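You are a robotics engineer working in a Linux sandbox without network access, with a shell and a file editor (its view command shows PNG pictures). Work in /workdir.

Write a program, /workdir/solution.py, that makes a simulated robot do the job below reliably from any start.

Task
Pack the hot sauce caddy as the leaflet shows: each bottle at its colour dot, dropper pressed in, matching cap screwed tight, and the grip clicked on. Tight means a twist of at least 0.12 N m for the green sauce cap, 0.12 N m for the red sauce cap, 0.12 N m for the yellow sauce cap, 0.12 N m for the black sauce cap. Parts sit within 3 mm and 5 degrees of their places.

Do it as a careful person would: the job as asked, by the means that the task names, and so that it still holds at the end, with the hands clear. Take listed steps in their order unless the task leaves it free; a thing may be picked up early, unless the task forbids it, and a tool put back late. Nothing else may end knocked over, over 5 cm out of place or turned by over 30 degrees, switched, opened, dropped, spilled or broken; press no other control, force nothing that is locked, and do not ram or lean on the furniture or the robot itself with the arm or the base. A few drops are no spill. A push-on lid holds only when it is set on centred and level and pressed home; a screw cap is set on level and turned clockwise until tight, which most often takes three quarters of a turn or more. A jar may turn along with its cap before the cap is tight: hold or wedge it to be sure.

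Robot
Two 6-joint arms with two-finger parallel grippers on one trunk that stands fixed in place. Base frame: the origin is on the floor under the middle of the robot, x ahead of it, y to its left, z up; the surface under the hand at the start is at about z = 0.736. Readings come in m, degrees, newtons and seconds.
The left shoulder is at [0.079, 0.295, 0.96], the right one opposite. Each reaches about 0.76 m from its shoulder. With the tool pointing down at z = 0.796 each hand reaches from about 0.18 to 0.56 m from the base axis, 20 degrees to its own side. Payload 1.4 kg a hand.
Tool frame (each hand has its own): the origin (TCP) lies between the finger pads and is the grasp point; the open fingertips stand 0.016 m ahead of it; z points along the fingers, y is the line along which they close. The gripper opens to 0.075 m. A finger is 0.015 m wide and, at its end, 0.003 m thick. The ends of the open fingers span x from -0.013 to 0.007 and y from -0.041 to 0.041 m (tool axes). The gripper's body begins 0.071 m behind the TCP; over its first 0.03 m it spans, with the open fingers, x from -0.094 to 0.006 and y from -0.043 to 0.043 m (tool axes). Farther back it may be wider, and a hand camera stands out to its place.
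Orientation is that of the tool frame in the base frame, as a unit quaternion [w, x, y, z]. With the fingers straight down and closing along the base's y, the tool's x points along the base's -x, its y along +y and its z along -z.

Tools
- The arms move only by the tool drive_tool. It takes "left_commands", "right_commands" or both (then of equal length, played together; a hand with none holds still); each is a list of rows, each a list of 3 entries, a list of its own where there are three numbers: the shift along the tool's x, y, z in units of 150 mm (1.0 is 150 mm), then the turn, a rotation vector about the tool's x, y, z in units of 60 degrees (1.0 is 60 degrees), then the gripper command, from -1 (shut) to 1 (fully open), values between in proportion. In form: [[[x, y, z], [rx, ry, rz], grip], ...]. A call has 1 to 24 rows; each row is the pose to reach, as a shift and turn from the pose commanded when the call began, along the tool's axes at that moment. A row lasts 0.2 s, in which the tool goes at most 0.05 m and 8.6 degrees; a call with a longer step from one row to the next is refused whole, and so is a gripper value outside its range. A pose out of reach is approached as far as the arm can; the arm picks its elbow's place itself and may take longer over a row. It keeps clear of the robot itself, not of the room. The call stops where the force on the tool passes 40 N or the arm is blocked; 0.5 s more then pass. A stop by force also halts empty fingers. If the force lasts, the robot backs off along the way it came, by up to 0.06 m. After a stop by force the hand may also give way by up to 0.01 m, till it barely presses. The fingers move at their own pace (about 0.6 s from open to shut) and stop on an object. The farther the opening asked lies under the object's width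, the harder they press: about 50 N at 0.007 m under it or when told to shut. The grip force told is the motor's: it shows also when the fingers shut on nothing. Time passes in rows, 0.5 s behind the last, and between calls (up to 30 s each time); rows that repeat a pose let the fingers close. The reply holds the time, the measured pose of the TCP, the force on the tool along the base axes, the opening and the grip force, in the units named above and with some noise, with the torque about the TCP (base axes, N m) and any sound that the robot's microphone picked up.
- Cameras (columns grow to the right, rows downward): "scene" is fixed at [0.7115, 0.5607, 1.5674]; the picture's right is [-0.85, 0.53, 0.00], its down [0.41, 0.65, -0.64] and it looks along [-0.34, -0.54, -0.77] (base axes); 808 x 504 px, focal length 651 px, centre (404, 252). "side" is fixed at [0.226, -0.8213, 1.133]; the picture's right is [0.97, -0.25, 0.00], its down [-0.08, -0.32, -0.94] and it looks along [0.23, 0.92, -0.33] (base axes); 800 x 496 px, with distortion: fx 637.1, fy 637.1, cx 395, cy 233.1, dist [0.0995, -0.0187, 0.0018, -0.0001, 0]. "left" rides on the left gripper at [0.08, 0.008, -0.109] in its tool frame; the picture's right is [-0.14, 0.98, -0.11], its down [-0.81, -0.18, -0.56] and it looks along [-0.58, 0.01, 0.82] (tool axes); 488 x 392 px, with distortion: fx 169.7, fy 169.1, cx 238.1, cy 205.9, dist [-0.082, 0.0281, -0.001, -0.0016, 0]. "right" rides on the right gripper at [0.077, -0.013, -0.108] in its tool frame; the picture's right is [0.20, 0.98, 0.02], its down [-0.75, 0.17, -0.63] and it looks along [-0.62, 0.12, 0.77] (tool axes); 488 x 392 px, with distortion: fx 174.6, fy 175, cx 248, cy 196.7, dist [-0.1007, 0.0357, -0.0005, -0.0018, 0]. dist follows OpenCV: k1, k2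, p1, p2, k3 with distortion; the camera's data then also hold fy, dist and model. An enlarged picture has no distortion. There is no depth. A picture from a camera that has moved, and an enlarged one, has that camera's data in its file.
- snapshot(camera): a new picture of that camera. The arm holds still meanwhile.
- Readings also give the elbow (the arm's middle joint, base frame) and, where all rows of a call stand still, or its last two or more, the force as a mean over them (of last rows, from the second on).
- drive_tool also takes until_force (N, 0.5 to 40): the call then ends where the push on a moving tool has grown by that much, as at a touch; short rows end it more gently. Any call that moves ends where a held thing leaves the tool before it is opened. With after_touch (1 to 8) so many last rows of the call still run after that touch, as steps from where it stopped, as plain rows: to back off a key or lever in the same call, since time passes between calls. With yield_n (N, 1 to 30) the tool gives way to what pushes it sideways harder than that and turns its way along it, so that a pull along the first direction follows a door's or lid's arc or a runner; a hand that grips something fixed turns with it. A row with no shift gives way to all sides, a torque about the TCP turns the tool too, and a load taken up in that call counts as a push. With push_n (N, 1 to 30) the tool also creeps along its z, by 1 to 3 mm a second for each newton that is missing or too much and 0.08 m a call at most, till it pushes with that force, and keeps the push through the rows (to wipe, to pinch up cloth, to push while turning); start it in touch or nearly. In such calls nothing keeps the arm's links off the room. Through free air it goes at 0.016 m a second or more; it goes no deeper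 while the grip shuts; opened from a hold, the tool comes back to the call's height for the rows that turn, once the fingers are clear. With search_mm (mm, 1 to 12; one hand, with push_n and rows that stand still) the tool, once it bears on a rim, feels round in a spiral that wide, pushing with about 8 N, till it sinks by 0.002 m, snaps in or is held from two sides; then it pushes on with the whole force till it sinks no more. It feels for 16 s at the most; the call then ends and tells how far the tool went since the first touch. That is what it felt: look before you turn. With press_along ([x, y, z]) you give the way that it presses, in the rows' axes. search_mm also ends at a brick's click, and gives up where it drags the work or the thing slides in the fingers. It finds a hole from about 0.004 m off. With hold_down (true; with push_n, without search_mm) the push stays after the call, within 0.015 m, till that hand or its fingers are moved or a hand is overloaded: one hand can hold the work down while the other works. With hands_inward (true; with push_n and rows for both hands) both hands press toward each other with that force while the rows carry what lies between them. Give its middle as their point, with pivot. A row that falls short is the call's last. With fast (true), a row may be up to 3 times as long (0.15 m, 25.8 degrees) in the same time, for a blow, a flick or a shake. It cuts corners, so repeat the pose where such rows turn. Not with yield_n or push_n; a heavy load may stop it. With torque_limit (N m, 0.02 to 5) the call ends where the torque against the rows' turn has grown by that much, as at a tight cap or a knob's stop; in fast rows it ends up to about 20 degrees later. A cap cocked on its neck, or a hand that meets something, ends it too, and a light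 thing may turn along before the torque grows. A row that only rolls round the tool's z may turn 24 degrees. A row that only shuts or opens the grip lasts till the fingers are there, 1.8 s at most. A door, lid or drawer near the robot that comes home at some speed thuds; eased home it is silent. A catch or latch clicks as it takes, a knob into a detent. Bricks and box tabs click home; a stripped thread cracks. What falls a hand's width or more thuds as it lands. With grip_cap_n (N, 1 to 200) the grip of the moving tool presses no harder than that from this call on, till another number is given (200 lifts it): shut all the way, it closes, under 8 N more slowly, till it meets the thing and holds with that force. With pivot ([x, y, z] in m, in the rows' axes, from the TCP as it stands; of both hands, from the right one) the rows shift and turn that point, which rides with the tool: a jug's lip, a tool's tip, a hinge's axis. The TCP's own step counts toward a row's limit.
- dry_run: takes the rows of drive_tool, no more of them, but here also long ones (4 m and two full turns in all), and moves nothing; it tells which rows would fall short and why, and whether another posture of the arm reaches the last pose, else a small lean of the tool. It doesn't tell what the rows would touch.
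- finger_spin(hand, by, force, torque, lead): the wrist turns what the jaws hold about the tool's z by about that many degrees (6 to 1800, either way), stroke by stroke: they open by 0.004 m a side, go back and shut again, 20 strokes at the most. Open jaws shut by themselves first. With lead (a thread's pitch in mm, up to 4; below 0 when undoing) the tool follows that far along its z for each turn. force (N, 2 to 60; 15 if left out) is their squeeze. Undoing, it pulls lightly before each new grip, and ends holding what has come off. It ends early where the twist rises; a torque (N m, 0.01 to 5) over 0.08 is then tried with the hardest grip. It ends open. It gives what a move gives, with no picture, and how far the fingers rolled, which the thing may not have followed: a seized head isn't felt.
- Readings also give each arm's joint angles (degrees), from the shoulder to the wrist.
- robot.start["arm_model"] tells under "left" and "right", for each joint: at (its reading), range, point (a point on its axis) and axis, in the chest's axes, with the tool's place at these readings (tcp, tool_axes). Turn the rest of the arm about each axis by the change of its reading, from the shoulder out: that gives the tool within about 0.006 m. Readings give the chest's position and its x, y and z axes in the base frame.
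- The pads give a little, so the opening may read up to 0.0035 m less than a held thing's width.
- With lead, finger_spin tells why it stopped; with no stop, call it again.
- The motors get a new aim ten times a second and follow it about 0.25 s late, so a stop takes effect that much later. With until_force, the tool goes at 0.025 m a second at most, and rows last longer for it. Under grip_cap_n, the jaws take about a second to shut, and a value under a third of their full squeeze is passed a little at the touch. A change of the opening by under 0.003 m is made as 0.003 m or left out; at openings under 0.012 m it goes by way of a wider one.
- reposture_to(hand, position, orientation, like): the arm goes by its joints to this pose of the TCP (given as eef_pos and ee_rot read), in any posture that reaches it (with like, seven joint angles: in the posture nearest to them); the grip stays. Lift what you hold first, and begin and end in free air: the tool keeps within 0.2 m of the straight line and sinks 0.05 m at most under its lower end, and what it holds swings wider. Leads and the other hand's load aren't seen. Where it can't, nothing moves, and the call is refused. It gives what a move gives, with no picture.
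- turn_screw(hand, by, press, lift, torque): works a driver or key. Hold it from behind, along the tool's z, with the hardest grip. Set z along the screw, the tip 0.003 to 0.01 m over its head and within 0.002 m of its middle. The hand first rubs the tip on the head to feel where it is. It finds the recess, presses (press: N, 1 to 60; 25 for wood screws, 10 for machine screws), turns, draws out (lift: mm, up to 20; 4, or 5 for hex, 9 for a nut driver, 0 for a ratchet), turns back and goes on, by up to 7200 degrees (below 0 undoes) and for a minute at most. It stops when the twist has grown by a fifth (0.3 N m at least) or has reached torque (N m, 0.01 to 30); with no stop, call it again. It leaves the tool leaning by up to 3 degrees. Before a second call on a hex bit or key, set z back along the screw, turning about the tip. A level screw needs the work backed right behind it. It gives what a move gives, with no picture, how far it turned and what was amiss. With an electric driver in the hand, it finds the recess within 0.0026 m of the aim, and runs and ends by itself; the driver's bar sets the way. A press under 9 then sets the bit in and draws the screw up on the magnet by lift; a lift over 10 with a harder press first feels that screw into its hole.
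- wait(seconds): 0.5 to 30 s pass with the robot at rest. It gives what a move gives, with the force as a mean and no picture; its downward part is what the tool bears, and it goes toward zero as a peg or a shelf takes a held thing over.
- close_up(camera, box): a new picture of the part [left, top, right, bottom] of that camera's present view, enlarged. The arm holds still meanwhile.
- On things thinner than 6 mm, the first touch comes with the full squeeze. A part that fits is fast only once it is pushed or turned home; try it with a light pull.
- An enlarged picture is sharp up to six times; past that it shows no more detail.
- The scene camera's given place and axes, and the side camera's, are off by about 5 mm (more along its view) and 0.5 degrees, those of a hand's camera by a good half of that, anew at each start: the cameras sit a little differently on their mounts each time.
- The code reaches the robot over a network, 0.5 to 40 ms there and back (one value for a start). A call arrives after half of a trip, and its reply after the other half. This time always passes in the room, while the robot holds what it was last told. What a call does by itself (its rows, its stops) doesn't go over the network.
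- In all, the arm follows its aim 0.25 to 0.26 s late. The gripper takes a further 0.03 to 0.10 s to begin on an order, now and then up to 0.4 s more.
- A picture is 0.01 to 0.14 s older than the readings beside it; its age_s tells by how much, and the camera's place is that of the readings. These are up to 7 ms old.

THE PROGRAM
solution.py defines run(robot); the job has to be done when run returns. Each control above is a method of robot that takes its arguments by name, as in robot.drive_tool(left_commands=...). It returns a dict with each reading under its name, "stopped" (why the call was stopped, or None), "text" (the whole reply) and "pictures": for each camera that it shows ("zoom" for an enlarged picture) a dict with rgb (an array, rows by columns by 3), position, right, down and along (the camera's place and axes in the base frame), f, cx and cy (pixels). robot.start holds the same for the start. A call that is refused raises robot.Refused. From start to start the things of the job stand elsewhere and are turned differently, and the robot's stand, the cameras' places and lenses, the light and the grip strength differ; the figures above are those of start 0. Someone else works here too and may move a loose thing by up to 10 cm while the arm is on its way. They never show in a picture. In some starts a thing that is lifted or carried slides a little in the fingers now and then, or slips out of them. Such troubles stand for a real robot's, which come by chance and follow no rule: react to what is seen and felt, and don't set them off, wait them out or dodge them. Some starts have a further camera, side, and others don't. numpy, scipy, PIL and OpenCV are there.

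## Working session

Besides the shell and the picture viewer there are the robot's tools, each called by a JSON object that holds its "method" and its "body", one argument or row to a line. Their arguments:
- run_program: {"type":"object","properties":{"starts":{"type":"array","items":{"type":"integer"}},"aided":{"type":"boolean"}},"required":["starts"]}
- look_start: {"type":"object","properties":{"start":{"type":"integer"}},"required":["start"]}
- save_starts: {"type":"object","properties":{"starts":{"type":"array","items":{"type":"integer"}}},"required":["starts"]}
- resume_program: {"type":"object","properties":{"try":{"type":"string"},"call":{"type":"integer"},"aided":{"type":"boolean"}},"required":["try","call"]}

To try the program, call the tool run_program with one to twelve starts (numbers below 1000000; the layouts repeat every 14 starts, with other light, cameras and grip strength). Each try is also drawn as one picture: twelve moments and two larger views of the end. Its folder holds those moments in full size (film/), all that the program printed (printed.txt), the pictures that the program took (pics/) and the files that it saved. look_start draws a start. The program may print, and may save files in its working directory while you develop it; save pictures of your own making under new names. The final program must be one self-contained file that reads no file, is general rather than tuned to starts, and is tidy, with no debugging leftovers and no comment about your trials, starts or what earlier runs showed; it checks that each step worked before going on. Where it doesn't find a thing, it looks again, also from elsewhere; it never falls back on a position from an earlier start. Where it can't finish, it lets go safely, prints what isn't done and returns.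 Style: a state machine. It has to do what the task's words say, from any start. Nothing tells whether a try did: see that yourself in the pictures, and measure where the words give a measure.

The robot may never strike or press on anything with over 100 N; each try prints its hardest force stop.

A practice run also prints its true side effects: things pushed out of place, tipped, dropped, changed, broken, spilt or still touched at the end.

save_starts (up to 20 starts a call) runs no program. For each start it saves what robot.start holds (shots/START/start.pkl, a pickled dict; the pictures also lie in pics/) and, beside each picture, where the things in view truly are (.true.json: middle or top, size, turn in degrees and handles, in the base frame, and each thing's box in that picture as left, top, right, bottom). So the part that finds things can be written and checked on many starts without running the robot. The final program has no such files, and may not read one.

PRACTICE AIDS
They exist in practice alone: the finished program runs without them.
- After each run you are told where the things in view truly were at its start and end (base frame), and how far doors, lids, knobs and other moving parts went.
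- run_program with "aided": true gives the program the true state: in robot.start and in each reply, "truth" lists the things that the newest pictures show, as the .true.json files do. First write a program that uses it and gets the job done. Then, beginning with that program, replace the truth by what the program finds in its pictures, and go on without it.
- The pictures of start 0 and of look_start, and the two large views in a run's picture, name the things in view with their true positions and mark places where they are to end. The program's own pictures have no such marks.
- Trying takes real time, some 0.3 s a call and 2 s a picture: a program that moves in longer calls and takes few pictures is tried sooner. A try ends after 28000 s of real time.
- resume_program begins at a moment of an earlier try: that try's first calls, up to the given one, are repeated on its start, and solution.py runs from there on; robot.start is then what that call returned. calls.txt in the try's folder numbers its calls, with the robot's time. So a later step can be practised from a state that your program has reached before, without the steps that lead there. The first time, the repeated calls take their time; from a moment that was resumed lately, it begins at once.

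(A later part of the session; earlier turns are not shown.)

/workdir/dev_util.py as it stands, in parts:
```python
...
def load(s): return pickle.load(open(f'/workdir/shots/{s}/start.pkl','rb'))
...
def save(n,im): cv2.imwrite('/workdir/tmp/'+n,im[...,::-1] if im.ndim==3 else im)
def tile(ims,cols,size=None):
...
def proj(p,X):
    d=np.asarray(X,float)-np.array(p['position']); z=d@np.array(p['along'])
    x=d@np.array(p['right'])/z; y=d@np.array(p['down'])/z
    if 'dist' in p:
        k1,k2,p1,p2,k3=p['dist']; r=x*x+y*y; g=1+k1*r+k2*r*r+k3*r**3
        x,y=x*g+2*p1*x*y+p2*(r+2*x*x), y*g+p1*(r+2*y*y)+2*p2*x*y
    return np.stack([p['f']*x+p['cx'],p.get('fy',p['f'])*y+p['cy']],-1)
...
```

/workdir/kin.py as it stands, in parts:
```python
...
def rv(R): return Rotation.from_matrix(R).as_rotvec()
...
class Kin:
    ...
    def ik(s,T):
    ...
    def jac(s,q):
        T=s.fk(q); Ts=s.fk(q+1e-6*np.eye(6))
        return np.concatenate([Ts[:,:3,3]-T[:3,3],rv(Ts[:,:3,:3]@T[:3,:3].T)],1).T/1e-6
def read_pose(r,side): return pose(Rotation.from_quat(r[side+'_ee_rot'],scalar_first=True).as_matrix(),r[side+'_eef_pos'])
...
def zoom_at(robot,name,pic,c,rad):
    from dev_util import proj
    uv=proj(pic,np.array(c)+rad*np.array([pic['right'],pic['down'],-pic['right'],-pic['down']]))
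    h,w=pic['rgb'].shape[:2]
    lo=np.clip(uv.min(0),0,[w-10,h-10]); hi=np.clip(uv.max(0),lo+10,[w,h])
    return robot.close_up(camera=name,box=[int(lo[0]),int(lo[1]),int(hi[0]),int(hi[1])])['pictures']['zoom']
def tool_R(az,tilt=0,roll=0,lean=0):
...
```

```bash
cd /workdir; mkdir -p src; cat > src/00_base.py <<'E'
"""Packs the hot sauce caddy: dividers, bottles, droppers, caps and the grip."""
import itertools
import os

os.environ.setdefault("OPENBLAS_NUM_THREADS", "1")

import cv2
import numpy as np
from scipy.spatial import ConvexHull
from scipy.spatial.transform import Rotation

cv2.setNumThreads(1)

MM = 1e-3
DEG = np.pi / 180
UP = np.array([0.0, 0.0, 1.0])
inv = np.linalg.inv


# ---------------------------------------------------------------- geometry

def norm(v):
    return np.linalg.norm(v, axis=-1)


def unit(v):
    v = np.asarray(v, float)
    return v / np.maximum(norm(v), 1e-12)[..., None]


def wrap(angle):
    return (angle + np.pi) % (2 * np.pi) - np.pi


def heading(v):
    return np.arctan2(v[..., 1], v[..., 0])


def rot(axis, angle):
    """Rotation matrices about the x (0), y (1) or z (2) axis."""
    angle = np.asarray(angle, float)
    R = np.zeros(angle.shape + (3, 3))
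    i, j = (axis + 1) % 3, (axis + 2) % 3
    R[..., axis, axis] = 1
    R[..., i, i] = R[..., j, j] = np.cos(angle)
    R[..., j, i] = np.sin(angle)
    R[..., i, j] = -np.sin(angle)
    return R


def to_matrix(rotvec):
    return Rotation.from_rotvec(rotvec).as_matrix()


def to_rotvec(R):
    return Rotation.from_matrix(R).as_rotvec()


def swing(a, b):
    """The smallest rotation that takes direction a to direction b."""
    axis = np.cross(a, b)
    angle = np.arctan2(norm(axis), np.dot(a, b))
    if norm(axis) < 1e-9:
        axis = np.cross(a, [0.6, 0.8, 0.0])
    return to_matrix(unit(axis) * angle)


def pose(R=np.eye(3), p=(0, 0, 0)):
    R, p = np.asarray(R, float), np.asarray(p, float)
    T = np.zeros(np.broadcast_shapes(R.shape[:-2], p.shape[:-1]) + (4, 4))
    T[..., :3, :3], T[..., :3, 3], T[..., 3, 3] = R, p, 1
    return T


def shifted(T, by):
    return pose(T[..., :3, :3], T[..., :3, 3] + by)


def apply(T, points):
    """Points (n, 3) moved by one pose or by each of several."""
    return np.asarray(points) @ np.swapaxes(T[..., :3, :3], -1, -2) + T[..., None, :3, 3]


def tilt_of(T):
    return np.arccos(np.clip(T[..., 2, 2], -1, 1))


def cross_matrix(v):
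    return np.array([[0, -v[2], v[1]], [v[2], 0, -v[0]], [-v[1], v[0], 0]])


def circle(count):
    a = np.arange(count) * 2 * np.pi / count
    return np.stack([np.cos(a), np.sin(a), 0 * a], -1)


def corners(x, y, z):
    return np.array(list(itertools.product(x, y, z)), float)
E
cat > src/10_shape.py <<'E'


# ---------------------------------------------------------------- shapes

class Shape:
    """The edges and convex solids of one kind of thing. Built in mm, kept in m."""

    def __init__(self, step, scaled=True):
        self.step, self.scaled = step, scaled
        self.points, self.tangents = np.zeros((0, 3)), np.zeros((0, 3))
        self.flanks = np.zeros((0, 3))
        self.vertices, self.planes, self.starts = np.zeros((0, 3)), np.zeros((0, 4)), []

    def _edge(self, points, tangents):
        self.points = np.vstack([self.points, points * MM])
        self.tangents = np.vstack([self.tangents, np.broadcast_to(unit(tangents), points.shape)])

    def _along(self, a, b):
        a, b = np.array(a, float), np.array(b, float)
        count = max(1, int(norm(b - a) / self.step + 0.63))
        return a + (b - a) * (np.arange(count)[:, None] + 0.5) / count

    def line(self, *path):
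        for a, b in zip(path, path[1:]):
            self._edge(self._along(a, b), np.subtract(b, a))
        return self

    def ring(self, radius, centre, R=np.eye(3)):
        spokes = circle(max(8, int(2 * np.pi * radius / self.step)))
        self._edge(centre + radius * spokes @ R.T, np.cross(UP, spokes) @ R.T)
        return self

    def solid(self, vertices):
        hull = ConvexHull(np.array(vertices, float) * MM)
        self.starts.append(len(self.planes))
        self.planes = np.vstack([self.planes, np.unique(hull.equations.round(7), axis=0)])
        self.vertices = np.vstack([self.vertices, hull.points[hull.vertices]])
        self.centre = (self.vertices.min(0) + self.vertices.max(0)) / 2
        self.radius = norm(self.vertices - self.centre).max()
        return self

    def plate(self, outline, thickness):
        """Edges of an outline in the x-z plane that is extruded along y."""
        for y in (-thickness / 2, thickness / 2):
            self.line(*[(x, y, z) for x, z in outline + outline[:1]])
        for x, z in outline:
            self.line((x, -thickness / 2, z), (x, thickness / 2, z))
        return self

    def block(self, length, width, height):
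        x = length / 2
        self.plate([(-x, 0), (x, 0), (x, height), (-x, height)], width)
        return self.solid(corners((-x, x), (-width / 2, width / 2), (0, height)))

    def lathe(self, profile, outlined=True):
        """A convex body turned about z from (radius, height) pairs."""
        for a, b in zip(profile, profile[1:] if outlined else ()):
            samples = self._along(a, b) * MM
            slope = np.full(len(samples), (b[0] - a[0]) / (b[1] - a[1]))
            self.flanks = np.vstack([self.flanks, np.column_stack([samples, slope])])
        return self.solid(np.vstack([r * circle(16) + z * UP for r, z in profile]))

    def rings(self, *rings):
        for r, z in rings:
            self.ring(r, z * UP)
        return self

    def edges(self, eye):
        """Points and tangents on the creases and on the outline that is seen from eye."""
        if not len(self.flanks):
            return self.points, self.tangents
        r, z, slope = np.tile(self.flanks, (2, 1)).T
        cosine = (r + slope * (eye[2] - z)) / max(np.hypot(eye[0], eye[1]), 1e-6)
        angle = heading(eye) + np.arccos(np.clip(cosine, -1, 1)) * np.repeat([-1, 1], len(self.flanks))
        r = np.where(np.abs(cosine) < 0.97, r, 0)
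        spokes = np.stack([np.cos(angle), np.sin(angle), 0 * angle], -1)
        return (np.vstack([self.points, spokes * r[:, None] + z[:, None] * UP]),
                np.vstack([self.tangents, unit(spokes * slope[:, None] + UP)]))

    def hides(self, points, eye, grow):
        """Whether a solid, grown by a margin, lies between each point and the eye."""
        a = points @ self.planes[:, :3].T + self.planes[:, 3] - grow
        b = self.planes[:, :3] @ eye + self.planes[:, 3] - grow
        fall = a - b
        fall[np.abs(fall) < 1e-12] = 1e-12
        t = a / fall
        enter = np.maximum.reduceat(np.where(fall > 0, t, 0), self.starts, axis=1)
        leave = np.minimum.reduceat(np.where(fall < 0, t, 1), self.starts, axis=1)
        return (np.maximum(enter, 0) < np.minimum(leave, 1)).any(1)

    def distance(self, points):
        """A lower bound of each point's distance from the solids, negative inside."""
        a = points @ self.planes[:, :3].T + self.planes[:, 3]
        return np.maximum.reduceat(a, self.starts, axis=1).min(1)
E
cat > src/20_vision.py <<'E'


# ---------------------------------------------------------------- estimation

class Frame:
    """An uncertain pose in a parent frame; the estimator holds six errors for it."""

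    def __init__(self, estimator, parent=None, T=np.eye(4), sigma=np.zeros(6)):
        self.estimator, self.slots = estimator, estimator.add(self, 6)
        self.place(parent, T, sigma)

    def place(self, parent, T, sigma):
        self.parent, self.T = parent, np.array(T)
        self.estimator.reset(self.slots, sigma)

    def loosen(self, sigma):
        self.estimator.P[self.slots, self.slots] += np.diag(np.square(sigma))

    def local(self):
        x = self.estimator.x[self.slots]
        return pose(to_matrix(x[3:]) @ self.T[:3, :3], self.T[:3, 3] + x[:3]) if x.any() else self.T

    def world(self):
        return self.parent.world() @ self.local() if self.parent else self.local()

    def absorb(self):
        self.T = self.local()

    def twist(self):
        """How the frame moves in the world (about the world's origin) with each error."""
        M = self.parent.twist() if self.parent else np.zeros((6, len(self.estimator.x)))
        R = self.parent.world()[:3, :3] if self.parent else np.eye(3)
        own = np.kron(np.eye(2), R)
        own[:3, 3:] = cross_matrix(self.world()[:3, 3]) @ R
        M[:, self.slots] += own
        return M


def spread(xy, z, tilt, yaw):
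    """A frame's six standard deviations, from mm and degrees."""
    return np.array([xy * MM, xy * MM, z * MM, tilt * DEG, tilt * DEG, yaw * DEG])


class Estimator:
    """A Kalman filter over the errors of all frames and the kit's size."""

    def __init__(self):
        self.x, self.P, self.members = np.zeros(1), np.array([[0.06 ** 2]]), []
        self.size = 1.0

    @property
    def scale(self):
        return self.size * np.exp(self.x[0])

    def add(self, member, count):
        self.members.append(member)
        self.x, self.P = np.pad(self.x, (0, count)), np.pad(self.P, (0, count))
        return slice(len(self.x) - count, len(self.x))

    def reset(self, slots, sigma):
        self.P[slots, :] = self.P[:, slots] = self.x[slots] = 0
        self.P[slots, slots] = np.diag(np.square(sigma))

    def solve(self, H, g):
        """One Gauss-Newton step on measurements with information H and pull g."""
        used = np.flatnonzero(np.diag(H) > 1e-6)
        Hu = H[np.ix_(used, used)]
        gain = self.P[:, used] @ inv(np.eye(len(used)) + Hu @ self.P[np.ix_(used, used)])
        self.x = gain @ (g[used] + Hu @ self.x[used])
        self.shrink = gain @ Hu, used

    def commit(self):
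        gain, used = self.shrink
        P = self.P - gain @ self.P[used]
        self.P = (P + P.T) / 2
        for member in self.members:
            member.absorb()
        self.size = self.scale
        self.discard()

    def discard(self):
        self.x = np.zeros(len(self.x))


class Body:
    """A shape in a frame."""

    def __init__(self, shape, frame, offset=np.eye(4)):
        self.shape, self.frame, self.offset = shape, frame, offset

    @property
    def scale(self):
        return self.frame.estimator.scale if self.shape.scaled else 1.0

    @property
    def pose(self):
        return self.frame.world() @ self.offset

    @property
    def sized(self):
        return self.pose * [self.scale, self.scale, self.scale, 1]

    @property
    def centre(self):
        return apply(self.sized, [self.shape.centre])[0]

    @property
    def radius(self):
        return self.shape.radius * self.scale

    def hides(self, points, eye, grow):
        hidden = np.zeros(len(points), bool)
        sized = self.sized
        centre = apply(sized, [self.shape.centre])[0]
        near = norm(np.cross(unit(points - eye), centre - eye)) < self.radius + 2 * abs(grow)
        if near.any():
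            local = apply(inv(sized), np.vstack([points[near], eye]))
            hidden[near] = self.shape.hides(local[:-1], local[-1], grow)
        return hidden


# ---------------------------------------------------------------- pictures

def camera_pose(picture):
    u, _, vt = np.linalg.svd(np.column_stack([picture["right"], picture["down"], picture["along"]]))
    return pose(u @ vt, picture["position"])


class View:
    """A picture without distortion, and the frame of the camera that took it."""

    BINS = 12

    def __init__(self, picture, frame):
        self.frame, self.rgb, self.f = frame, np.ascontiguousarray(picture["rgb"]), picture["f"]
        self.centre = np.array([picture["cx"], picture["cy"]]) - 0.5
        if picture.get("dist") is not None:
            K = np.array([[self.f, 0, self.centre[0]], [0, self.f, self.centre[1]], [0, 0, 1]])
            lens = K.copy()
            lens[1, 1] = picture["fy"]
            self.rgb = cv2.undistort(self.rgb, lens, np.array(picture["dist"], float), None, K)
        self.size = np.array(self.rgb.shape[1::-1])
        self.tone = cv2.GaussianBlur(22 * np.sqrt(self.rgb.astype(np.float32) + 12), (0, 0), 0.8)
        self._ridges = {}

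    def project(self, points, T=None):
        """Pixels and depths of world points."""
        local = apply(inv(self.frame.world() if T is None else T), points)
        depth = np.maximum(local[..., 2], 1e-3)
        return self.f * local[..., :2] / depth[..., None] + self.centre, depth

    def inside(self, pixels, margin=3):
        return ((pixels >= margin) & (pixels < self.size - 1 - margin)).all(-1)

    def on_level(self, pixels, height):
        """Where the rays through pixels reach a height."""
        T = self.frame.world()
        rays = np.insert((np.asarray(pixels, float) - self.centre) / self.f, 2, 1, axis=-1) @ T[:3, :3].T
        return T[:3, 3] + rays * ((height - T[2, 3]) / np.minimum(rays[..., 2], -1e-3))[..., None]

    def steps(self, pixels, normals, reach):
        """Offsets and strengths of the sharp changes of colour along each normal."""
        k = np.arange(-reach - 4, reach + 5)
        across = np.array([-2.0, 0, 2.0])[:, None, None, None] * (normals[:, ::-1] * [1, -1])[:, None]
        grid = (pixels[:, None] + k[:, None] * normals[:, None] + across).astype(np.float32)
        colours = cv2.remap(self.tone, grid.reshape(-1, len(k), 2), None, cv2.INTER_LINEAR,
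                            borderMode=cv2.BORDER_REPLICATE).reshape(3, -1, len(k), 3).mean(0)
        slope = norm(colours[:, 2:] - colours[:, :-2]) / 2
        before, here, after = slope[:, 2:-4], slope[:, 3:-3], slope[:, 4:-2]
        strength = here - np.minimum(slope[:, :-6], slope[:, 6:])
        strength[(here < before) | (here <= after)] = 0
        fraction = (after - before) / np.maximum(2 * (2 * here - before - after), 1e-6)
        return k[4:-4] + np.clip(fraction, -0.5, 0.5), strength

    def ridges(self, shrink):
        """For each direction, how much every pixel of a shrunken picture is an edge across it."""
        if shrink not in self._ridges:
            small = cv2.resize(self.tone, None, fx=1 / shrink, fy=1 / shrink, interpolation=cv2.INTER_AREA)
            gx, gy = (cv2.Scharr(small, cv2.CV_32F, *d) / 32 for d in ((1, 0), (0, 1)))
            xx, yy, xy = (np.einsum("ijk,ijk->ij", a, b) for a, b in ((gx, gx), (gy, gy), (gx, gy)))
            power = np.hypot(xx - yy, 2 * xy) + 1e-6
            maps = []
            for a in np.arange(self.BINS) * 2 * np.pi / self.BINS:
                agreement = ((xx - yy) * np.float32(np.cos(a)) + 2 * xy * np.float32(np.sin(a))) / power
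                response = np.clip(3 * agreement - 1.8, 0, 1) * power / (power + 40)
                maps.append(cv2.GaussianBlur(response, (0, 0), 0.7) - cv2.blur(response, (13, 13)) * 0.7)
            self._ridges[shrink] = np.pad(maps, ((0, 0), (1, 1), (1, 1)))
        return self._ridges[shrink]

    def edge_score(self, pixels, normals, shifts, shrink):
        """The mean edge response of an outline under each shift, in shrunken pixels."""
        maps = self.ridges(shrink)
        bins = np.round(heading(normals) / np.pi * self.BINS).astype(int) % self.BINS
        cells = np.round((pixels + 0.5) / shrink + 0.5).astype(np.int32)
        x = np.clip(cells[:, 0] + shifts[:, :1], 0, maps.shape[2] - 1)
        y = np.clip(cells[:, 1] + shifts[:, 1:], 0, maps.shape[1] - 1)
        return maps[bins, y, x].mean(1)


class Trace:
    """The edges of one body that one view should show, and the changes of colour near them."""

    def __init__(self, view, body, blockers=(), margin=3):
        self.view, self.body = view, body
        eye, sized = view.frame.world()[:3, 3], body.sized
        local_eye = apply(inv(sized), [eye])[0]
        points, tangents = body.shape.edges(local_eye)
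        ids = np.flatnonzero(~body.shape.hides(points, local_eye, -0.12 * MM))
        whole = max(len(ids), 1)
        world = apply(sized, points)
        pixels, depth = view.project(world)
        run = view.project(world + 1e-4 * tangents @ sized[:3, :3].T)[0] - pixels
        self.length = norm(run) * depth / (1e-4 * view.f)
        ids = ids[view.inside(pixels[ids], margin) & (depth[ids] > 0.02) & (self.length[ids] > 0.15)]
        for other in blockers:
            if other is not body and len(ids):
                ids = ids[~other.hides(world[ids] + 3 * MM * unit(eye - world[ids]), eye, 0.7 * MM)]
        self.ids, self.share = ids, len(ids) / whole
        self.points, self.pixels, self.depth = points[ids], pixels[ids], depth[ids]
        self.normals = unit(run[ids, ::-1] * [1, -1])

    def search(self, reach):
        self.offsets, strength = self.view.steps(self.pixels, self.normals, reach)
        self.quality = np.where(strength > 1.2, strength / (np.abs(strength) + 7), 0)

    def assume(self, shift):
        self.offsets = (self.normals @ shift)[:, None]
        self.quality = np.full(self.offsets.shape, 0.1)

    def match(self, width):
        """Residuals and weights of the likeliest edges, and how the points move the residuals."""
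        T = self.view.frame.world()
        world = apply(self.body.sized, self.points)
        pixels, depth = self.view.project(world, T)
        gaps = self.offsets - ((pixels - self.pixels) * self.normals).sum(1)[:, None]
        likelihood = self.quality * np.exp(-0.5 * (gaps / width) ** 2)
        best = np.arange(len(gaps)), likelihood.argmax(1)
        slant = ((pixels - self.view.centre) * self.normals).sum(1)
        pull = np.column_stack([self.view.f * self.normals, -slant]) / depth[:, None] @ T[:3, :3].T
        noise = 0.5 ** 2 + (0.35 * MM * self.view.f / depth) ** 2
        self.support = float(np.mean(np.minimum(likelihood[best] / 0.35, 1)))
        return gaps[best], likelihood[best] / noise, pull, world

    def equations(self, width):
        residual, weight, pull, world = self.match(width)
        growth = (pull * (world - self.body.pose[:3, 3])).sum(1) * self.body.shape.scaled
        J = np.column_stack([pull, np.cross(world, pull), growth])
        M = np.pad(self.body.frame.twist() - self.view.frame.twist(), ((0, 1), (0, 0)))
        M[6, 0] = 1
        return M.T @ (J.T * weight @ J) @ M, M.T @ (J.T @ (weight * residual))
E
cat > fitshapes.py <<'E'
import sys,pickle,json,time
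for f in('00_base','10_shape','20_vision'): exec(open(f'/workdir/src/{f}.py').read())
from dev_util import save,tile
import kin
def mirror(h): return h+[(-x,z) for x,z in h[::-1]]
def caddy(L,W,H,wall,gd,gw,fl,dx,dy,dr,sx,sz,sr,gw2):
    s=Shape(5); x,y=L/2,W/2; s.plate([(-x,0),(x,0),(x,H),(-x,H)],W); a,b=x-wall,y-wall
    s.solid(corners((-x,x),(-y,y),(0,fl)))
    for u in(-1,1):
        s.solid(corners((u*x,u*(a+gd)),(-y,y),(0,H))).solid(corners((-x,x),(u*y,u*(b+gd)),(0,H)))
        for v in(-1,1):
            m=np.array([u,v,1])
            s.solid(corners((a,x),(gw/2,y),(0,H))*m).solid(corners((gw2/2,x),(b,y),(0,H))*m)
            for z in(H,fl): s.line(*(np.array([(a+gd,0,z),(a+gd,gw/2,z),(a,gw/2,z),(a,b,z),(gw2/2,b,z),(gw2/2,b+gd,z),(0,b+gd,z)])*m))
            for p in[(a,gw/2),(gw2/2,b)]: s.line(m*(*p,fl),m*(*p,H))
            s.step=2.5; s.ring(dr,m*(dx,dy,fl+.1)); s.ring(sr,m*(sx,y+.1,sz),rot(0,np.pi/2)); s.step=5
    return s
def low(L,T,H,sw,sz):
    s=Shape(3).plate(mirror([(L/2,0),(L/2,H),(sw/2,H),(sw/2,sz)]),T).solid(corners((-L/2,L/2),(-T/2,T/2),(0,sz)))
    for u in(-1,1): s.solid(corners((u*L/2,u*sw/2),(-T/2,T/2),(0,H)))
    return s
def tall(L,T,H,sw,sz,z1,z2,hw):
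    s=Shape(4).plate(mirror([(sw/2,sz),(sw/2,0),(L/2,0),(L/2,z1),(hw/2,z2),(hw/2,H)]),T)
    s.solid([(x,y,z) for x,z in mirror([(L/2,sz),(L/2,z1),(hw/2,z2)]) for y in(-T/2,T/2)]).solid(corners((-hw/2,hw/2),(-T/2,T/2),(z1,H)))
    for u in(-1,1): s.solid(corners((u*L/2,u*sw/2),(-T/2,T/2),(0,z1)))
    return s
def grip(L,W,H): return Shape(3).block(L,W,H)
def bottle(r0,z0,R,z1,r2,r3,r4,z4,Rl,a,b,c,d):
    return Shape(3).lathe([(r0,z0),(R,5),(R,a)]).lathe([(Rl,a),(Rl,d)]).lathe([(R,d),(R,z1),(r2,90),(r3,102),(r4,z4)]).rings((Rl,b),(Rl,c),(r4,z4),(r0,z0))
def cap(R,z1,r,H): return Shape(1.5).lathe([(R,0),(R,z1),(r,H)]).rings((R,0),(R,z1),(r,H))
def dropper(r0,r1,z1,R,f0,f1,rn,zn,rt,H,rh):
    return Shape(1.2).lathe([(r0,0),(r1,z1),(r1,f0)]).lathe([(R,f0),(R,f1)]).lathe([(rn,f1),(rn,zn),(rt,H)]).rings((r0,0),(R,f0),(R,f1),(rn,zn),(rt,H),(rh,H))
K={'caddy':(caddy,[132,120,55,7.5,3.5,7.4,5,30,27,11,30,36,8.5,7.4]),'low':(low,[111,6,46,7.4,22]),'tall':(tall,[123,6,176,7.4,24,50,150,50]),'grip':(grip,[84,22,24]),
 'bottle':(bottle,[19,1,21.3,75,19.3,15.3,10.2,115,22,18,24.5,52,58]),'cap':(cap,[14,28,12,30]),'dropper':(dropper,[5,6.5,3,10,7,10,6.4,16,4.8,17.5,1.3])}
if os.path.exists('dims.json'):
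    for k,v in json.load(open('dims.json')).items(): K[k]=(K[k][0],v)
def kind(n): return {'sauce caddy':'caddy','low divider':'low','tall divider':'tall','caddy grip':'grip','dropper insert':'dropper'}.get(n,n.split()[-1])
def finger(u):
    s=Shape(3,False)
    s.solid(np.vstack([corners((7.5,-6),(-.3,3),(16.5,)),corners((8,-35),(-.3,8),(-12,))])*[1,u,1]).solid(np.vstack([corners((8,-35),(-.3,8),(-11,)),corners((8,-65),(0,26),(-40,))])*[1,u,1]).solid(corners((8,-93),(0,28*u),(-36,-68)))
    return s
palm=Shape(3,False).solid(corners((8,-94),(-45,45),(-62,-85))).solid(corners((-10,-94),(-33,33),(-80,-260)))
def draw(v,trs):
    im=cv2.resize(v.rgb,None,fx=2,fy=2,interpolation=cv2.INTER_CUBIC)
    for t in trs:
        for p in t.pixels: cv2.circle(im,tuple(((p*2+.5)*16).astype(int)),16,(0,255,255),-1,cv2.LINE_AA,4)
    return im
class Run:
  def __init__(s,path,S):
    st,log=pickle.load(open(path+'/log.pkl','rb')); e=s.e=Estimator(); s.S=S
    tr=[t for t in st['truth'] if kind(t['name']) in K and t['tilt']==0]
    e.size=[t for t in tr if t['name']=='tall divider'][0]['size'][2]/.176; e.P[0,0]=.002**2
    s.B=[]
    for t in tr:
        b=Body(S[kind(t['name'])],Frame(e,None,pose(rot(2,t['yaw']*DEG),t['centre'][:2]+t['foot_top_z'][:1]),spread(.3,.3,.05,.3))); b.kind=kind(t['name']); s.B.append(b)
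    fr={c:Frame(e,None,camera_pose(st['pictures'][c]),spread(6,6,.5,.5)) for c in('scene','side')}
    s.G={}
    for tag,p,side,r,cmd in log:
        if side is None: g=s.G.setdefault(tag,dict(f=fr[tag],v=[],bl=[],side=None))
        else:
            if tag=='wide':
                f=Frame(e,None,camera_pose(p),spread(12,12,4,4)); off=inv(camera_pose(st['pictures'][side]))@kin.read_pose(st,side); gap=r[side+'_finger_gap']
                bl=[Body(palm,f,off)]+[Body(FG[u],f,off@pose(p=[0,u*gap/2+d,0])) for u in(-1,1) for d in(-.003,.003)]
                g=s.G[len(s.G)]=dict(f=f,v=[],bl=bl,side=side,r=r,cmd=cmd,read=camera_pose(p),off=off)
        g['v'].append(p)
    s.st=st
  def traces(s,g,vs,margin=3):
    out=[]
    for v in vs:
        for b in s.B:
            px,d=v.project([b.centre])
            if d[0]<.05 or not v.inside(px,-b.radius*v.f/d[0])[0] or b.radius*v.f/d[0]<6: continue
            t=Trace(v,b,s.B+g['bl'],margin)
            if len(t.ids)>15: out.append(t)
    return out
  def step(s,ts,w):
    E=[t.equations(w) for t in ts]; s.e.solve(sum(a for a,b in E),sum(b for a,b in E))
FG={u:finger(u) for u in(-1,1)}
def coarse(R,g):
    # camera alone, bodies fixed
    f=g['f']; vs=[View(p,f) for p in g['v']]; T0=f.T.copy(); best=(-1,)
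    ts=R.traces(g,vs[:1])
    if not ts: g['q']=0; return
    px=np.vstack([t.pixels for t in ts]); nr=np.vstack([t.normals for t in ts]); k=np.random.default_rng(0).permutation(len(px))[:500]; px,nr=px[k],nr[k]; v=vs[0]
    rays=np.insert((px-v.centre)/v.f,2,1,axis=1); maps=v.ridges(1); bins=np.round(heading(nr)/np.pi*12).astype(int)%12
    a=np.arange(-8,8.1,.5)*DEG*(1 if g['side'] else .2)
    for rz in a[::2]:
        W=corners(a,a,(rz,)); r=rays@to_matrix(W); c=np.round(r[...,:2]/r[...,2:]*v.f+v.centre+1).astype(int)
        sc=maps[bins,np.clip(c[...,1],0,maps.shape[1]-1),np.clip(c[...,0],0,maps.shape[2]-1)].mean(1)
        if sc.max()>best[0]: best=(sc.max(),W[sc.argmax()])
    f.T=T0@pose(to_matrix(best[1]))
    for use,reach,ws in[(vs[:1],6,(3,2,1.5)),(vs[:1],3,(1.5,1)),(vs,10,(5,3,2)),(vs,5,(2,1.5,1))]:
        ts=R.traces(g,use)
        for t in ts:t.search(reach)
        for w in ws:
            H=np.diag(1/spread(15,15,5,5)**2); d=np.r_[f.T[:3,3]-T0[:3,3],to_rotvec(f.T[:3,:3]@T0[:3,:3].T)]; b=-H@d
            for t in ts:
                r,wt,pull,X=t.match(w); J=-np.c_[pull,np.cross(X-f.T[:3,3],pull)]; H=H+J.T*wt@J; b=b+J.T@(wt*r)
            d=np.linalg.solve(H,b); f.T=pose(to_matrix(d[3:])@f.T[:3,:3],f.T[:3,3]+d[:3])
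    g['q']=np.mean([t.support for t in ts]) if ts else 0; g['sd']=np.sqrt(np.diag(inv(H)))
if __name__=='__main__':
    np.set_printoptions(precision=2,suppress=True,linewidth=200)
    path=sys.argv[1]; S={k:f(*p) for k,(f,p) in K.items()}; R=Run(path,S); e=R.e
    if os.path.exists(path+'/fit.pkl'):
        old=pickle.load(open(path+'/fit.pkl','rb'))
        for k,g in R.G.items(): g['f'].T=old['G'][k]['T']; g['q']=old['G'][k]['q']
    else:
        for g in R.G.values(): coarse(R,g)
    print(np.array([g['q'] for g in R.G.values()]))
    class Dim:
        def absorb(s): pass
    sl={k:e.add(Dim(),len(p)) for k,(f,p) in K.items()}
    for k in K: e.reset(sl[k],np.full(len(K[k][1]),1.))
    e.P[sl['tall'].start+2,sl['tall'].start+2]=.1**2; e.P[sl['caddy'].start,sl['caddy'].start]=.01**2
    SP={k:[f(*(np.array(p,float)+1e-4*np.eye(len(p))[i])) for i in range(len(p))] for k,(f,p) in K.items()}
    ts=[]
    for g in R.G.values():
        if g['q']<.45: continue
        for p in g['v']:
            v=View(p,g['f']); tt=[t for t in R.traces(g,[v]) if v.f/t.depth.mean()>500]
            for t in tt:
                t.search(6); eye=apply(inv(t.body.sized),[v.frame.world()[:3,3]])[0]
                n0=len(t.body.shape.edges(eye)[0]); dd=[s.edges(eye)[0] for s in SP[t.body.kind]]
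                t.dP=np.array([(d[t.ids]-t.points)/1e-4 if len(d)==n0 else 0*t.points for d in dd]); t.dP[np.abs(t.dP)>.05]=0; t.p0=t.points.copy()
            v.tone=None; ts+=tt
    for w in(2,1.5,1,1,1):
        N=len(e.x); H=np.zeros((N,N)); gg=np.zeros(N)
        for t in ts:
            k=t.body.kind; t.points=t.p0+np.einsum('k,kij->ij',e.x[sl[k]],t.dP)
            r,wt,pull,X=t.match(w); M=t.body.frame.twist()-t.view.frame.twist(); u=np.flatnonzero(M.any(0))
            J=np.c_[(pull*(X-t.body.pose[:3,3])).sum(1),np.c_[pull,np.cross(X,pull)]@M[:,u],np.einsum('kij,ij->ik',t.dP,pull@t.body.sized[:3,:3])]
            u=np.r_[0,u,np.arange(sl[k].start,sl[k].stop)]; H[np.ix_(u,u)]+=J.T*wt@J; gg[u]+=J.T@(wt*r)
        e.solve(H,gg)
    dims={k:np.array(K[k][1])+e.x[sl[k]] for k in K}; e.commit()
    print('scale',e.scale)
    for k in K: print(k,dims[k],'%.2f'%np.mean([t.support for t in ts if t.body.kind==k]))
    sd=np.sqrt(np.diag(e.P))
    pickle.dump(dict(dims=dims,scale=e.scale,B=[(b.kind,b.pose) for b in R.B],G={k:dict(T=g['f'].T,sd=sd[g['f'].slots],**{a:g.get(a) for a in('q','side','r','cmd','read','off')}) for k,g in R.G.items()}),open(path+'/fit.pkl','wb'))
E
time (python3 fitshapes.py runs/010_start11 & python3 fitshapes.py runs/010_start12; wait; python3 fitshapes.py runs/010_start3)
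```

```text
[0.36 0.7  0.85 0.79 0.79 0.82 0.86 0.84 0.87 0.88 0.83 0.82 0.82 0.8  0.85 0.86 0.   0.9  0.84 0.82 0.89 0.87 0.86 0.81 0.82 0.84 0.86 0.85 0.89 0.83 0.88 0.82 0.82 0.85 0.82 0.9  0.9  0.84 0.8
 0.76 0.89 0.88 0.84 0.83 0.79 0.78 0.86 0.8  0.89 0.87 0.8  0.79 0.65 0.8  0.83 0.79 0.79 0.84 0.83 0.9  0.85 0.82 0.81 0.82 0.93 0.88 0.82 0.89 0.8  0.86 0.84 0.84 0.74 0.82]
scale 0.9239251281513771
caddy [132.   120.05  54.49   7.82   3.97   6.95   6.74  30.55  27.54  11.89  33.35  34.62   8.48   7.03] 0.95
low [110.58   5.77  45.57   7.38  22.23] 0.89
tall [122.74   5.89 175.88   7.16  23.67  49.24 149.82  49.62] 0.79
grip [83.78 21.74 23.42] 0.97
bottle [ 21.39   3.93  21.36  77.35  18.55  14.32  10.6  117.26  22.14  18.17  27.31  54.46  57.78] 0.90
cap [13.9  27.92 12.17 30.1 ] 0.95
dropper [ 5.39  6.77  2.27 10.19  6.2   9.02  6.4  16.18  6.31 16.39  0.87] 0.84
[0.73 0.74 0.84 0.77 0.69 0.86 0.83 0.81 0.78 0.79 0.84 0.78 0.77 0.84 0.76 0.79 0.   0.82 0.79 0.81 0.82 0.74 0.78 0.76 0.77 0.82 0.78 0.81 0.8  0.83 0.76 0.77 0.8  0.8  0.8  0.8  0.75 0.82 0.79
 0.83 0.81 0.9  0.84 0.84 0.79 0.8  0.78 0.87 0.75 0.82 0.71 0.81 0.69 0.85 0.81 0.8  0.81 0.78 0.78 0.8  0.82 0.76 0.77 0.83 0.82 0.83 0.85 0.82 0.8  0.85 0.79 0.81 0.8  0.78]
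scale 0.9884536407779002
caddy [132.   120.03  54.18   7.91   3.9    6.75   6.82  30.55  27.51  11.88  33.91  35.06   8.29   6.74] 0.92
low [110.29   5.89  45.42   7.47  21.75] 0.80
tall [122.41   5.96 175.76   7.17  23.87  49.5  149.83  49.56] 0.87
grip [83.5  21.53 23.13] 0.95
bottle [ 21.21   2.43  21.43  75.5   18.39  13.89  10.62 115.79  22.13  17.75  25.57  53.49  57.62] 0.84
cap [13.84 27.73 12.14 29.87] 0.89
dropper [ 5.5   7.04  2.24 10.23  6.69  8.26  6.4  15.66  6.3  15.99  0.95] 0.79
[0.53 0.73 0.85 0.78 0.74 0.88 0.83 0.8  0.8  0.82 0.82 0.81 0.75 0.77 0.85 0.85 0.85 0.87 0.88 0.75 0.81 0.77 0.79 0.8  0.8  0.79 0.8  0.77 0.83 0.84 0.84 0.83 0.83 0.77 0.82 0.81 0.81 0.77 0.79
 0.8  0.83 0.89 0.82 0.83 0.49 0.77 0.87 0.81 0.   0.79 0.84 0.87 0.7  0.85 0.82 0.81 0.76 0.81 0.82 0.75 0.85 0.78 0.8  0.75 0.82 0.81 0.82 0.84 0.79 0.82 0.79 0.73 0.78 0.83]
scale 0.9602867656857406
caddy [132.   120.04  54.26   7.9    3.92   6.81   6.77  30.53  27.52  11.85  33.72  34.99   8.41   6.73] 0.90
low [110.55   5.95  45.51   7.5   21.83] 0.80
tall [122.46   5.9  175.96   7.24  23.77  49.74 150.28  49.55] 0.88
grip [83.53 21.59 23.25] 0.93
bottle [ 21.46   2.39  21.3   75.27  18.31  13.62  10.58 115.51  22.17  17.62  25.24  53.21  57.48] 0.82
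cap [13.89 27.68 12.14 29.84] 0.92
dropper [ 4.8   6.84  3.02 10.28  8.73  8.84  6.41 16.22  5.92 17.06  1.2 ] 0.80
real	1m5.750s
user	1m34.983s
sys	0m0.900s
```

```bash
cd /workdir; cat > dims.json <<'E'
{"caddy":[132,120,54.5,7.9,3.9,6.8,6.8,30.5,27.5,11.9,34,35,8.5,6.8],"low":[110.6,5.9,45.6,7.4,22],"tall":[122.6,5.9,176,7.2,23.8,49.7,150,49.6],"grip":[83.6,21.6,23.4],
"bottle":[21.3,2.5,21.4,76,18.4,13.8,10.6,115.7,22.15,17.7,25.4,53.3,60],"cap":[13.9,27.8,12.15,29.9],"dropper":[5.4,6.9,2.5,10.2,5.5,8.5,6.4,15.9,5.0,17.4,1.3]}
E
cat > ov.py <<'E'
from fitshapes import *
path=sys.argv[1]; S={k:f(*p) for k,(f,p) in K.items()}; R=Run(path,S); old=pickle.load(open(path+'/fit.pkl','rb'))
for k,g in R.G.items(): g['f'].T=old['G'][k]['T']
for b,(k,T) in zip(R.B,old['B']): b.frame.T=T
R.e.size=old['scale']; c={}
for g in R.G.values():
    for p in g['v']:
        v=View(p,g['f']); v.tone=None
        for t in R.traces(g,[v]):
            if t.share>.9: c.setdefault(t.body.kind,[]).append((v.f/t.depth.mean(),t))
ims=[]
for k,n in[('dropper',0),('dropper',2),('bottle',0),('bottle',3),('caddy',0),('cap',0)]:
    t=sorted(c[k],key=lambda a:-a[0])[n][1]; im=draw(t.view,[t]); lo=np.maximum(t.pixels.min(0)*2-30,0).astype(int); hi=(t.pixels.max(0)*2+30).astype(int)
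    im=im[lo[1]:hi[1],lo[0]:hi[0]]; s=520/max(im.shape); ims.append(cv2.resize(im,None,fx=s,fy=s,interpolation=cv2.INTER_AREA))
save('a.png',tile(ims,3))
E
(python3 fitshapes.py runs/010_start11 | tail -8 & python3 fitshapes.py runs/010_start12 | tail -8; wait; python3 fitshapes.py runs/010_start3 | tail -8); python3 ov.py runs/010_start12
cat > armerr.py <<'E'
import pickle
from kin import *
np.set_printoptions(precision=2,suppress=True,linewidth=200,floatmode='fixed',sign=' ')
for s in(3,11,12):
  F=pickle.load(open(f'runs/010_start{s}/fit.pkl','rb'))
  for side in('left','right'):
    G=[g for g in F['G'].values() if g['side']==side and g['q']>.6 and g['sd'][:3].max()<.0006]
    E=[];
    for g in G:
        Tt=g['T']@g['off']; Tr=g['read']@g['off']; d=inv(Tr)@Tt; k=Kin(side)
        E.append(np.r_[(Tt-Tr)[:3,3]*1e3,rv(Tt[:3,:3]@Tr[:3,:3].T)/D,d[:3,3]*1e3,rv(d[:3,:3])/D,(k.ik(Tt)-k.ik(Tr))/D])
    E=np.array(E); print(s,side,len(G)); print(E.mean(0)); print(E.std(0))
E
python3 armerr.py
```

```text
scale 0.9238496707963868
caddy [132.   120.07  54.47   7.83   3.97   6.94   6.7   30.55  27.55  11.94  34.04  34.83   9.01   7.03] 0.96
low [110.59   5.77  45.57   7.37  22.24] 0.90
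tall [122.75   5.88 175.85   7.16  23.62  49.25 149.81  49.6 ] 0.79
grip [83.79 21.72 23.44] 0.97
bottle [ 21.01   0.89  21.29  76.3   17.64  13.3   10.58 114.88  22.14  17.71  24.92  52.09  59.95] 0.90
cap [13.9  27.92 12.18 30.09] 0.94
dropper [ 5.35  6.78  2.57 10.17  5.96  8.8   6.4  15.97  6.31 16.17  0.91] 0.85
scale 0.9885382895392634
caddy [132.   120.04  54.16   7.91   3.9    6.75   6.78  30.57  27.52  11.94  34.06  35.08   8.93   6.72] 0.94
low [110.3    5.89  45.38   7.45  21.74] 0.80
tall [122.42   5.96 175.75   7.13  23.85  49.48 149.83  49.55] 0.87
grip [83.51 21.53 23.14] 0.95
bottle [ 20.81   0.24  21.31  75.41  17.72  13.19  10.6  114.27  22.14  17.65  24.1   52.02  59.83] 0.83
cap [13.83 27.69 12.13 29.84] 0.89
dropper [ 6.51  8.29  1.67 10.21  3.06  5.43  6.39 12.83  6.28 13.2   0.98] 0.83
scale 0.9603170775304455
caddy [132.   120.05  54.25   7.9    3.92   6.8    6.73  30.54  27.53  11.93  34.07  35.12   8.91   6.72] 0.92
low [110.54   5.95  45.52   7.48  21.81] 0.81
tall [122.45   5.9  175.95   7.25  23.77  49.72 150.3   49.54] 0.88
grip [83.53 21.57 23.26] 0.93
bottle [ 20.95   0.25  21.24  75.53  17.66  13.16  10.55 114.04  22.17  17.65  23.8   51.78  59.84] 0.82
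cap [13.89 27.66 12.14 29.83] 0.93
dropper [ 5.49  7.18  2.33 10.26  7.    8.46  6.41 15.89  6.01 16.59  1.24] 0.79
3 left 35
[ 2.85  3.36 -7.40  2.68  1.05  0.69  0.44  4.98  7.28 -1.78  1.21  0.08  0.46  2.03 -1.40  1.18  2.63  0.26]
[ 2.14  2.75  3.04  0.56  0.69  0.37  2.79  2.43  1.95  1.28  1.80  0.38  0.40  0.72  1.45  0.86  0.25  0.38]
3 right 31
[-1.17  2.39  3.87  1.15 -1.90 -2.12 -1.51  4.54 -3.45 -0.28 -1.39  2.19  0.44 -2.14  2.33 -2.43  0.48  2.70]
[ 3.25  2.01  2.36  0.62  0.46  0.20  1.65  1.34  1.71  1.59  0.59  0.64  0.42  0.44  0.96  0.66  0.28  0.39]
11 left 35
[-2.24 -1.56 -0.67 -0.96 -0.76 -0.54  2.03 -1.63  0.14  0.71 -0.60  0.32 -0.05 -1.29  2.02 -1.69 -0.95 -0.29]
[ 0.88  1.32  1.18  0.25  0.38  0.25  1.59  1.15  1.05  0.70  0.71  0.31  0.28  0.28  0.56  0.36  0.32  0.26]
11 right 30
[-1.12 -4.05 -4.05  0.33  2.00 -0.96  2.63 -1.75  2.41 -0.18  1.17  1.36 -0.87  1.07 -0.87  1.69 -0.85  0.46]
[ 1.12  2.69  2.07  0.82  0.30  0.27  4.08  3.38  1.72  1.45  0.51  0.51  0.25  0.29  0.68  0.63  0.35  0.30]
12 left 33
[ 0.51 -2.93  2.48 -0.45 -3.33  0.32 -2.90 -0.41 -1.34 -0.51 -2.34  0.10  0.75 -2.64  3.51 -4.23  1.02  0.72]
[ 1.70  3.49  3.23  0.66  0.17  0.21  3.92  2.94  2.47  2.10  1.09  0.73  0.68  0.47  1.21  0.82  0.61  0.56]
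12 right 35
[-3.06 -0.81 -0.11  0.31 -1.01 -0.48  2.74 -2.28 -1.10 -0.20 -0.36  0.48 -0.02 -1.66  2.36 -1.72  0.13  0.49]
[ 2.14  1.52  0.86  0.34  0.19  0.23  1.05  1.12  1.21  0.92  0.40  0.38  0.31  0.51  0.86  0.50  0.44  0.29]
```

View /workdir/tmp/a.png

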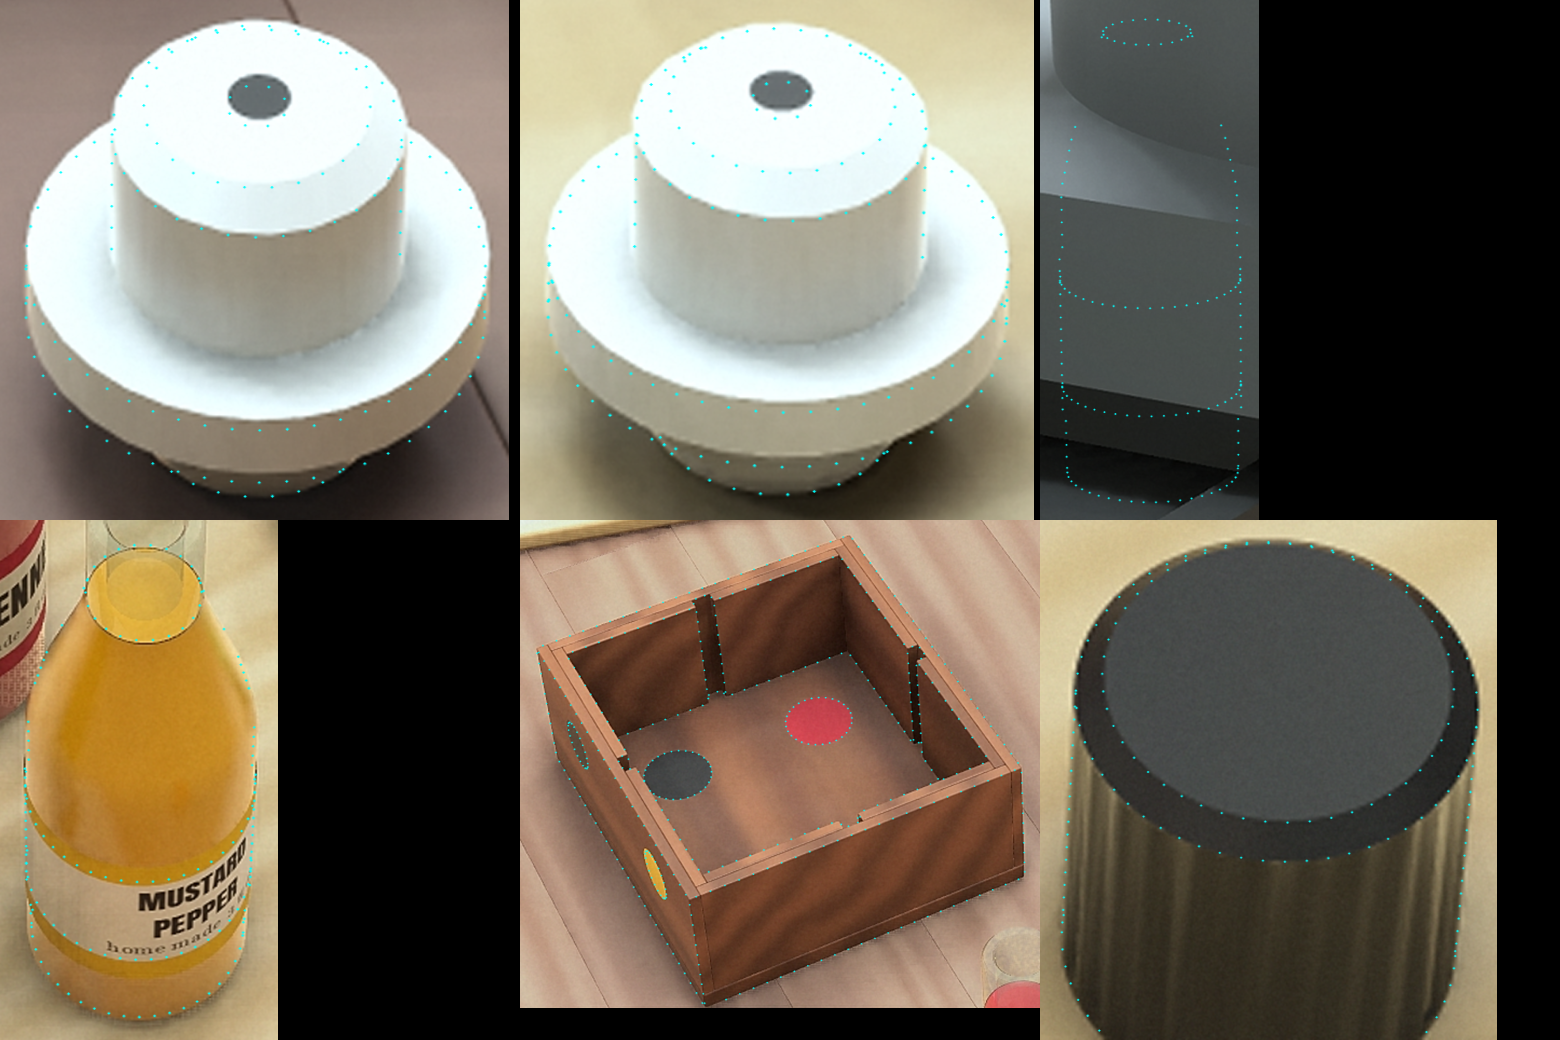

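```bash
cd /workdir; cat > armerr.py <<'E'
import pickle
from kin import *
np.set_printoptions(precision=2,suppress=True,linewidth=200,floatmode='fixed',sign=' ')
cm=lambda v:np.array([[0,-v[2],v[1]],[v[2],0,-v[0]],[-v[1],v[0],0]])
U=np.r_[[1e3]*3,[1/D]*3]
data=[]
for s in(3,11,12):
  F=pickle.load(open(f'runs/010_start{s}/fit.pkl','rb'))
  for side in('left','right'):
    G=[g for g in F['G'].values() if g['side']==side and g['q']>.6 and g['sd'][:3].max()<.0005]; rows=[]
    for g in G:
        Tt=g['T']@g['off']; Tr=g['read']@g['off']; k=Kin(side); q=k.ik(Tr); J=k.jac(q); R=Tr[:3,:3]; c=g['read'][:3,3]; p=Tr[:3,3]
        toC=np.block([[np.eye(3),-cm(c-p)],[np.zeros((3,3)),np.eye(3)]])
        y=np.r_[g['T'][:3,3]-c,rv(Tt[:3,:3]@R.T)]; J=toC@J; e=k.ik(g['cmd'])-q
        P5=(Tr@[-.044,0,-.15,1])[:3]; Jg=(np.c_[np.eye(3),-cm(P5-c)]@J)[2]
        B=dict(mt=np.r_[R,0*R]*1e-3,mr=np.r_[0*R,R]*D,wr=toC[:,3:]*D,wt=toC[:,:3]*1e-3,q=J*D,sag=(J*Jg)[:,1:5]*D*10,back=J*np.tanh(e/D/.1)*D,e=J*e,gain=J*(q-[.3,.6,1.3,1,1.57,0])*D,
               ecc=np.c_[J*np.sin(q),J*np.cos(q)]*D,ecc2=np.c_[J*np.sin(2*q),J*np.cos(2*q)]*D,lin=np.kron(p-[.4,0,1],toC/U),wrp=np.r_[np.zeros((3,3)),np.eye(3)]*D)
        rows.append((y*U,{a:b*U[:,None] for a,b in B.items()}))
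    data.append((s,side,rows))
W=np.r_[[1/.5]*3,[1/.1]*3]
def fit(names,show=False):
    out=[]
    for s,side,rows in data:
        A=np.vstack([np.hstack([B[n] for n in names])*W[:,None] for y,B in rows]); Y=np.concatenate([y*W for y,B in rows])
        x=np.linalg.solve(A.T@A+np.eye(A.shape[1])/25,A.T@Y); r=(Y-A@x).reshape(-1,6)/W*np.sqrt(len(Y)/(len(Y)-np.linalg.matrix_rank(A))); out.append(r)
        if show:
            i=0; t=''
            for n in names: m=rows[0][1][n].shape[1]; t+=f' {n}{x[i:i+m]}'; i+=m
            print('  ',s,side[0],t)
    print(names,np.vstack(out).std(0)); return out
if __name__=='__main__':
  fit(['mt','mr']);fit(['mt','mr','q']);fit(['mt','mr','wr','wt']); b=['mt','mr','wr','wt','q']; fit(b,1)
  for n in['sag','back','e','gain','ecc','ecc2','lin']: fit(b+[n])
  fit(b+['sag','back']);fit(b+['sag','back','ecc'])
E
python3 armerr.py
```

```text
['mt', 'mr'] [ 2.52  2.65  2.77  1.12  1.25  0.55]
['mt', 'mr', 'q'] [ 1.22  1.93  1.89  0.26  0.17  0.17]
['mt', 'mr', 'wr', 'wt'] [ 0.90  1.52  1.87  0.50  0.36  0.24]
   3 l  mt[-1.20  0.83  3.60] mr[ 0.10  0.03 -1.26] wr[ 0.11 -0.64  0.07] wt[ 7.97 -1.94  0.57] q[ 0.80  0.14  0.35  1.88  2.58 -0.69]
   3 r  mt[-1.13  1.61  1.01] mr[-0.12 -0.07 -0.49] wr[ 0.16 -0.18  0.10] wt[-9.27 -0.05  2.16] q[-0.14 -0.18  0.25 -2.07  0.41  2.69]
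   11 l  mt[ 1.27  0.07  1.25] mr[ 0.04  0.12  0.28] wr[ 0.09 -0.43  0.14] wt[-3.87  0.70  4.03] q[-0.29 -0.02  0.93 -1.57 -1.23 -0.29]
   11 r  mt[ 0.70  0.24 -0.94] mr[-0.33 -0.02  0.26] wr[ 0.08 -0.74  0.26] wt[ 8.10  0.18  1.85] q[-0.52  0.05  0.87  1.74 -0.56  0.84]
   12 l  mt[-2.29  0.49  2.96] mr[ 0.13  0.16 -0.68] wr[-0.06 -0.68  0.14] wt[-14.15  -0.25   6.29] q[ 0.14  0.27  0.63 -3.75  0.65 -0.54]
   12 r  mt[ 1.66 -0.70  0.49] mr[-0.05  0.44  0.92] wr[-0.06 -0.37  0.18] wt[-5.27  0.83 -0.61] q[-0.17 -0.19 -0.05 -0.72  0.14 -0.35]
['mt', 'mr', 'wr', 'wt', 'q'] [ 0.48  0.65  0.66  0.18  0.13  0.16]
['mt', 'mr', 'wr', 'wt', 'q', 'sag'] [ 0.50  0.66  0.54  0.10  0.08  0.17]
['mt', 'mr', 'wr', 'wt', 'q', 'back'] [ 0.45  0.45  0.66  0.13  0.12  0.08]
['mt', 'mr', 'wr', 'wt', 'q', 'e'] [ 0.47  0.47  0.67  0.12  0.12  0.08]
['mt', 'mr', 'wr', 'wt', 'q', 'gain'] [ 0.51  0.66  0.67  0.11  0.09  0.15]
['mt', 'mr', 'wr', 'wt', 'q', 'ecc'] [ 0.51  0.66  0.67  0.11  0.09  0.15]
['mt', 'mr', 'wr', 'wt', 'q', 'ecc2'] [ 0.51  0.67  0.66  0.12  0.09  0.15]
['mt', 'mr', 'wr', 'wt', 'q', 'lin'] [ 0.47  0.63  0.46  0.10  0.10  0.15]
['mt', 'mr', 'wr', 'wt', 'q', 'sag', 'back'] [ 0.46  0.47  0.55  0.08  0.08  0.08]
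['mt', 'mr', 'wr', 'wt', 'q', 'sag', 'back', 'ecc'] [ 0.41  0.44  0.51  0.08  0.08  0.08]
```

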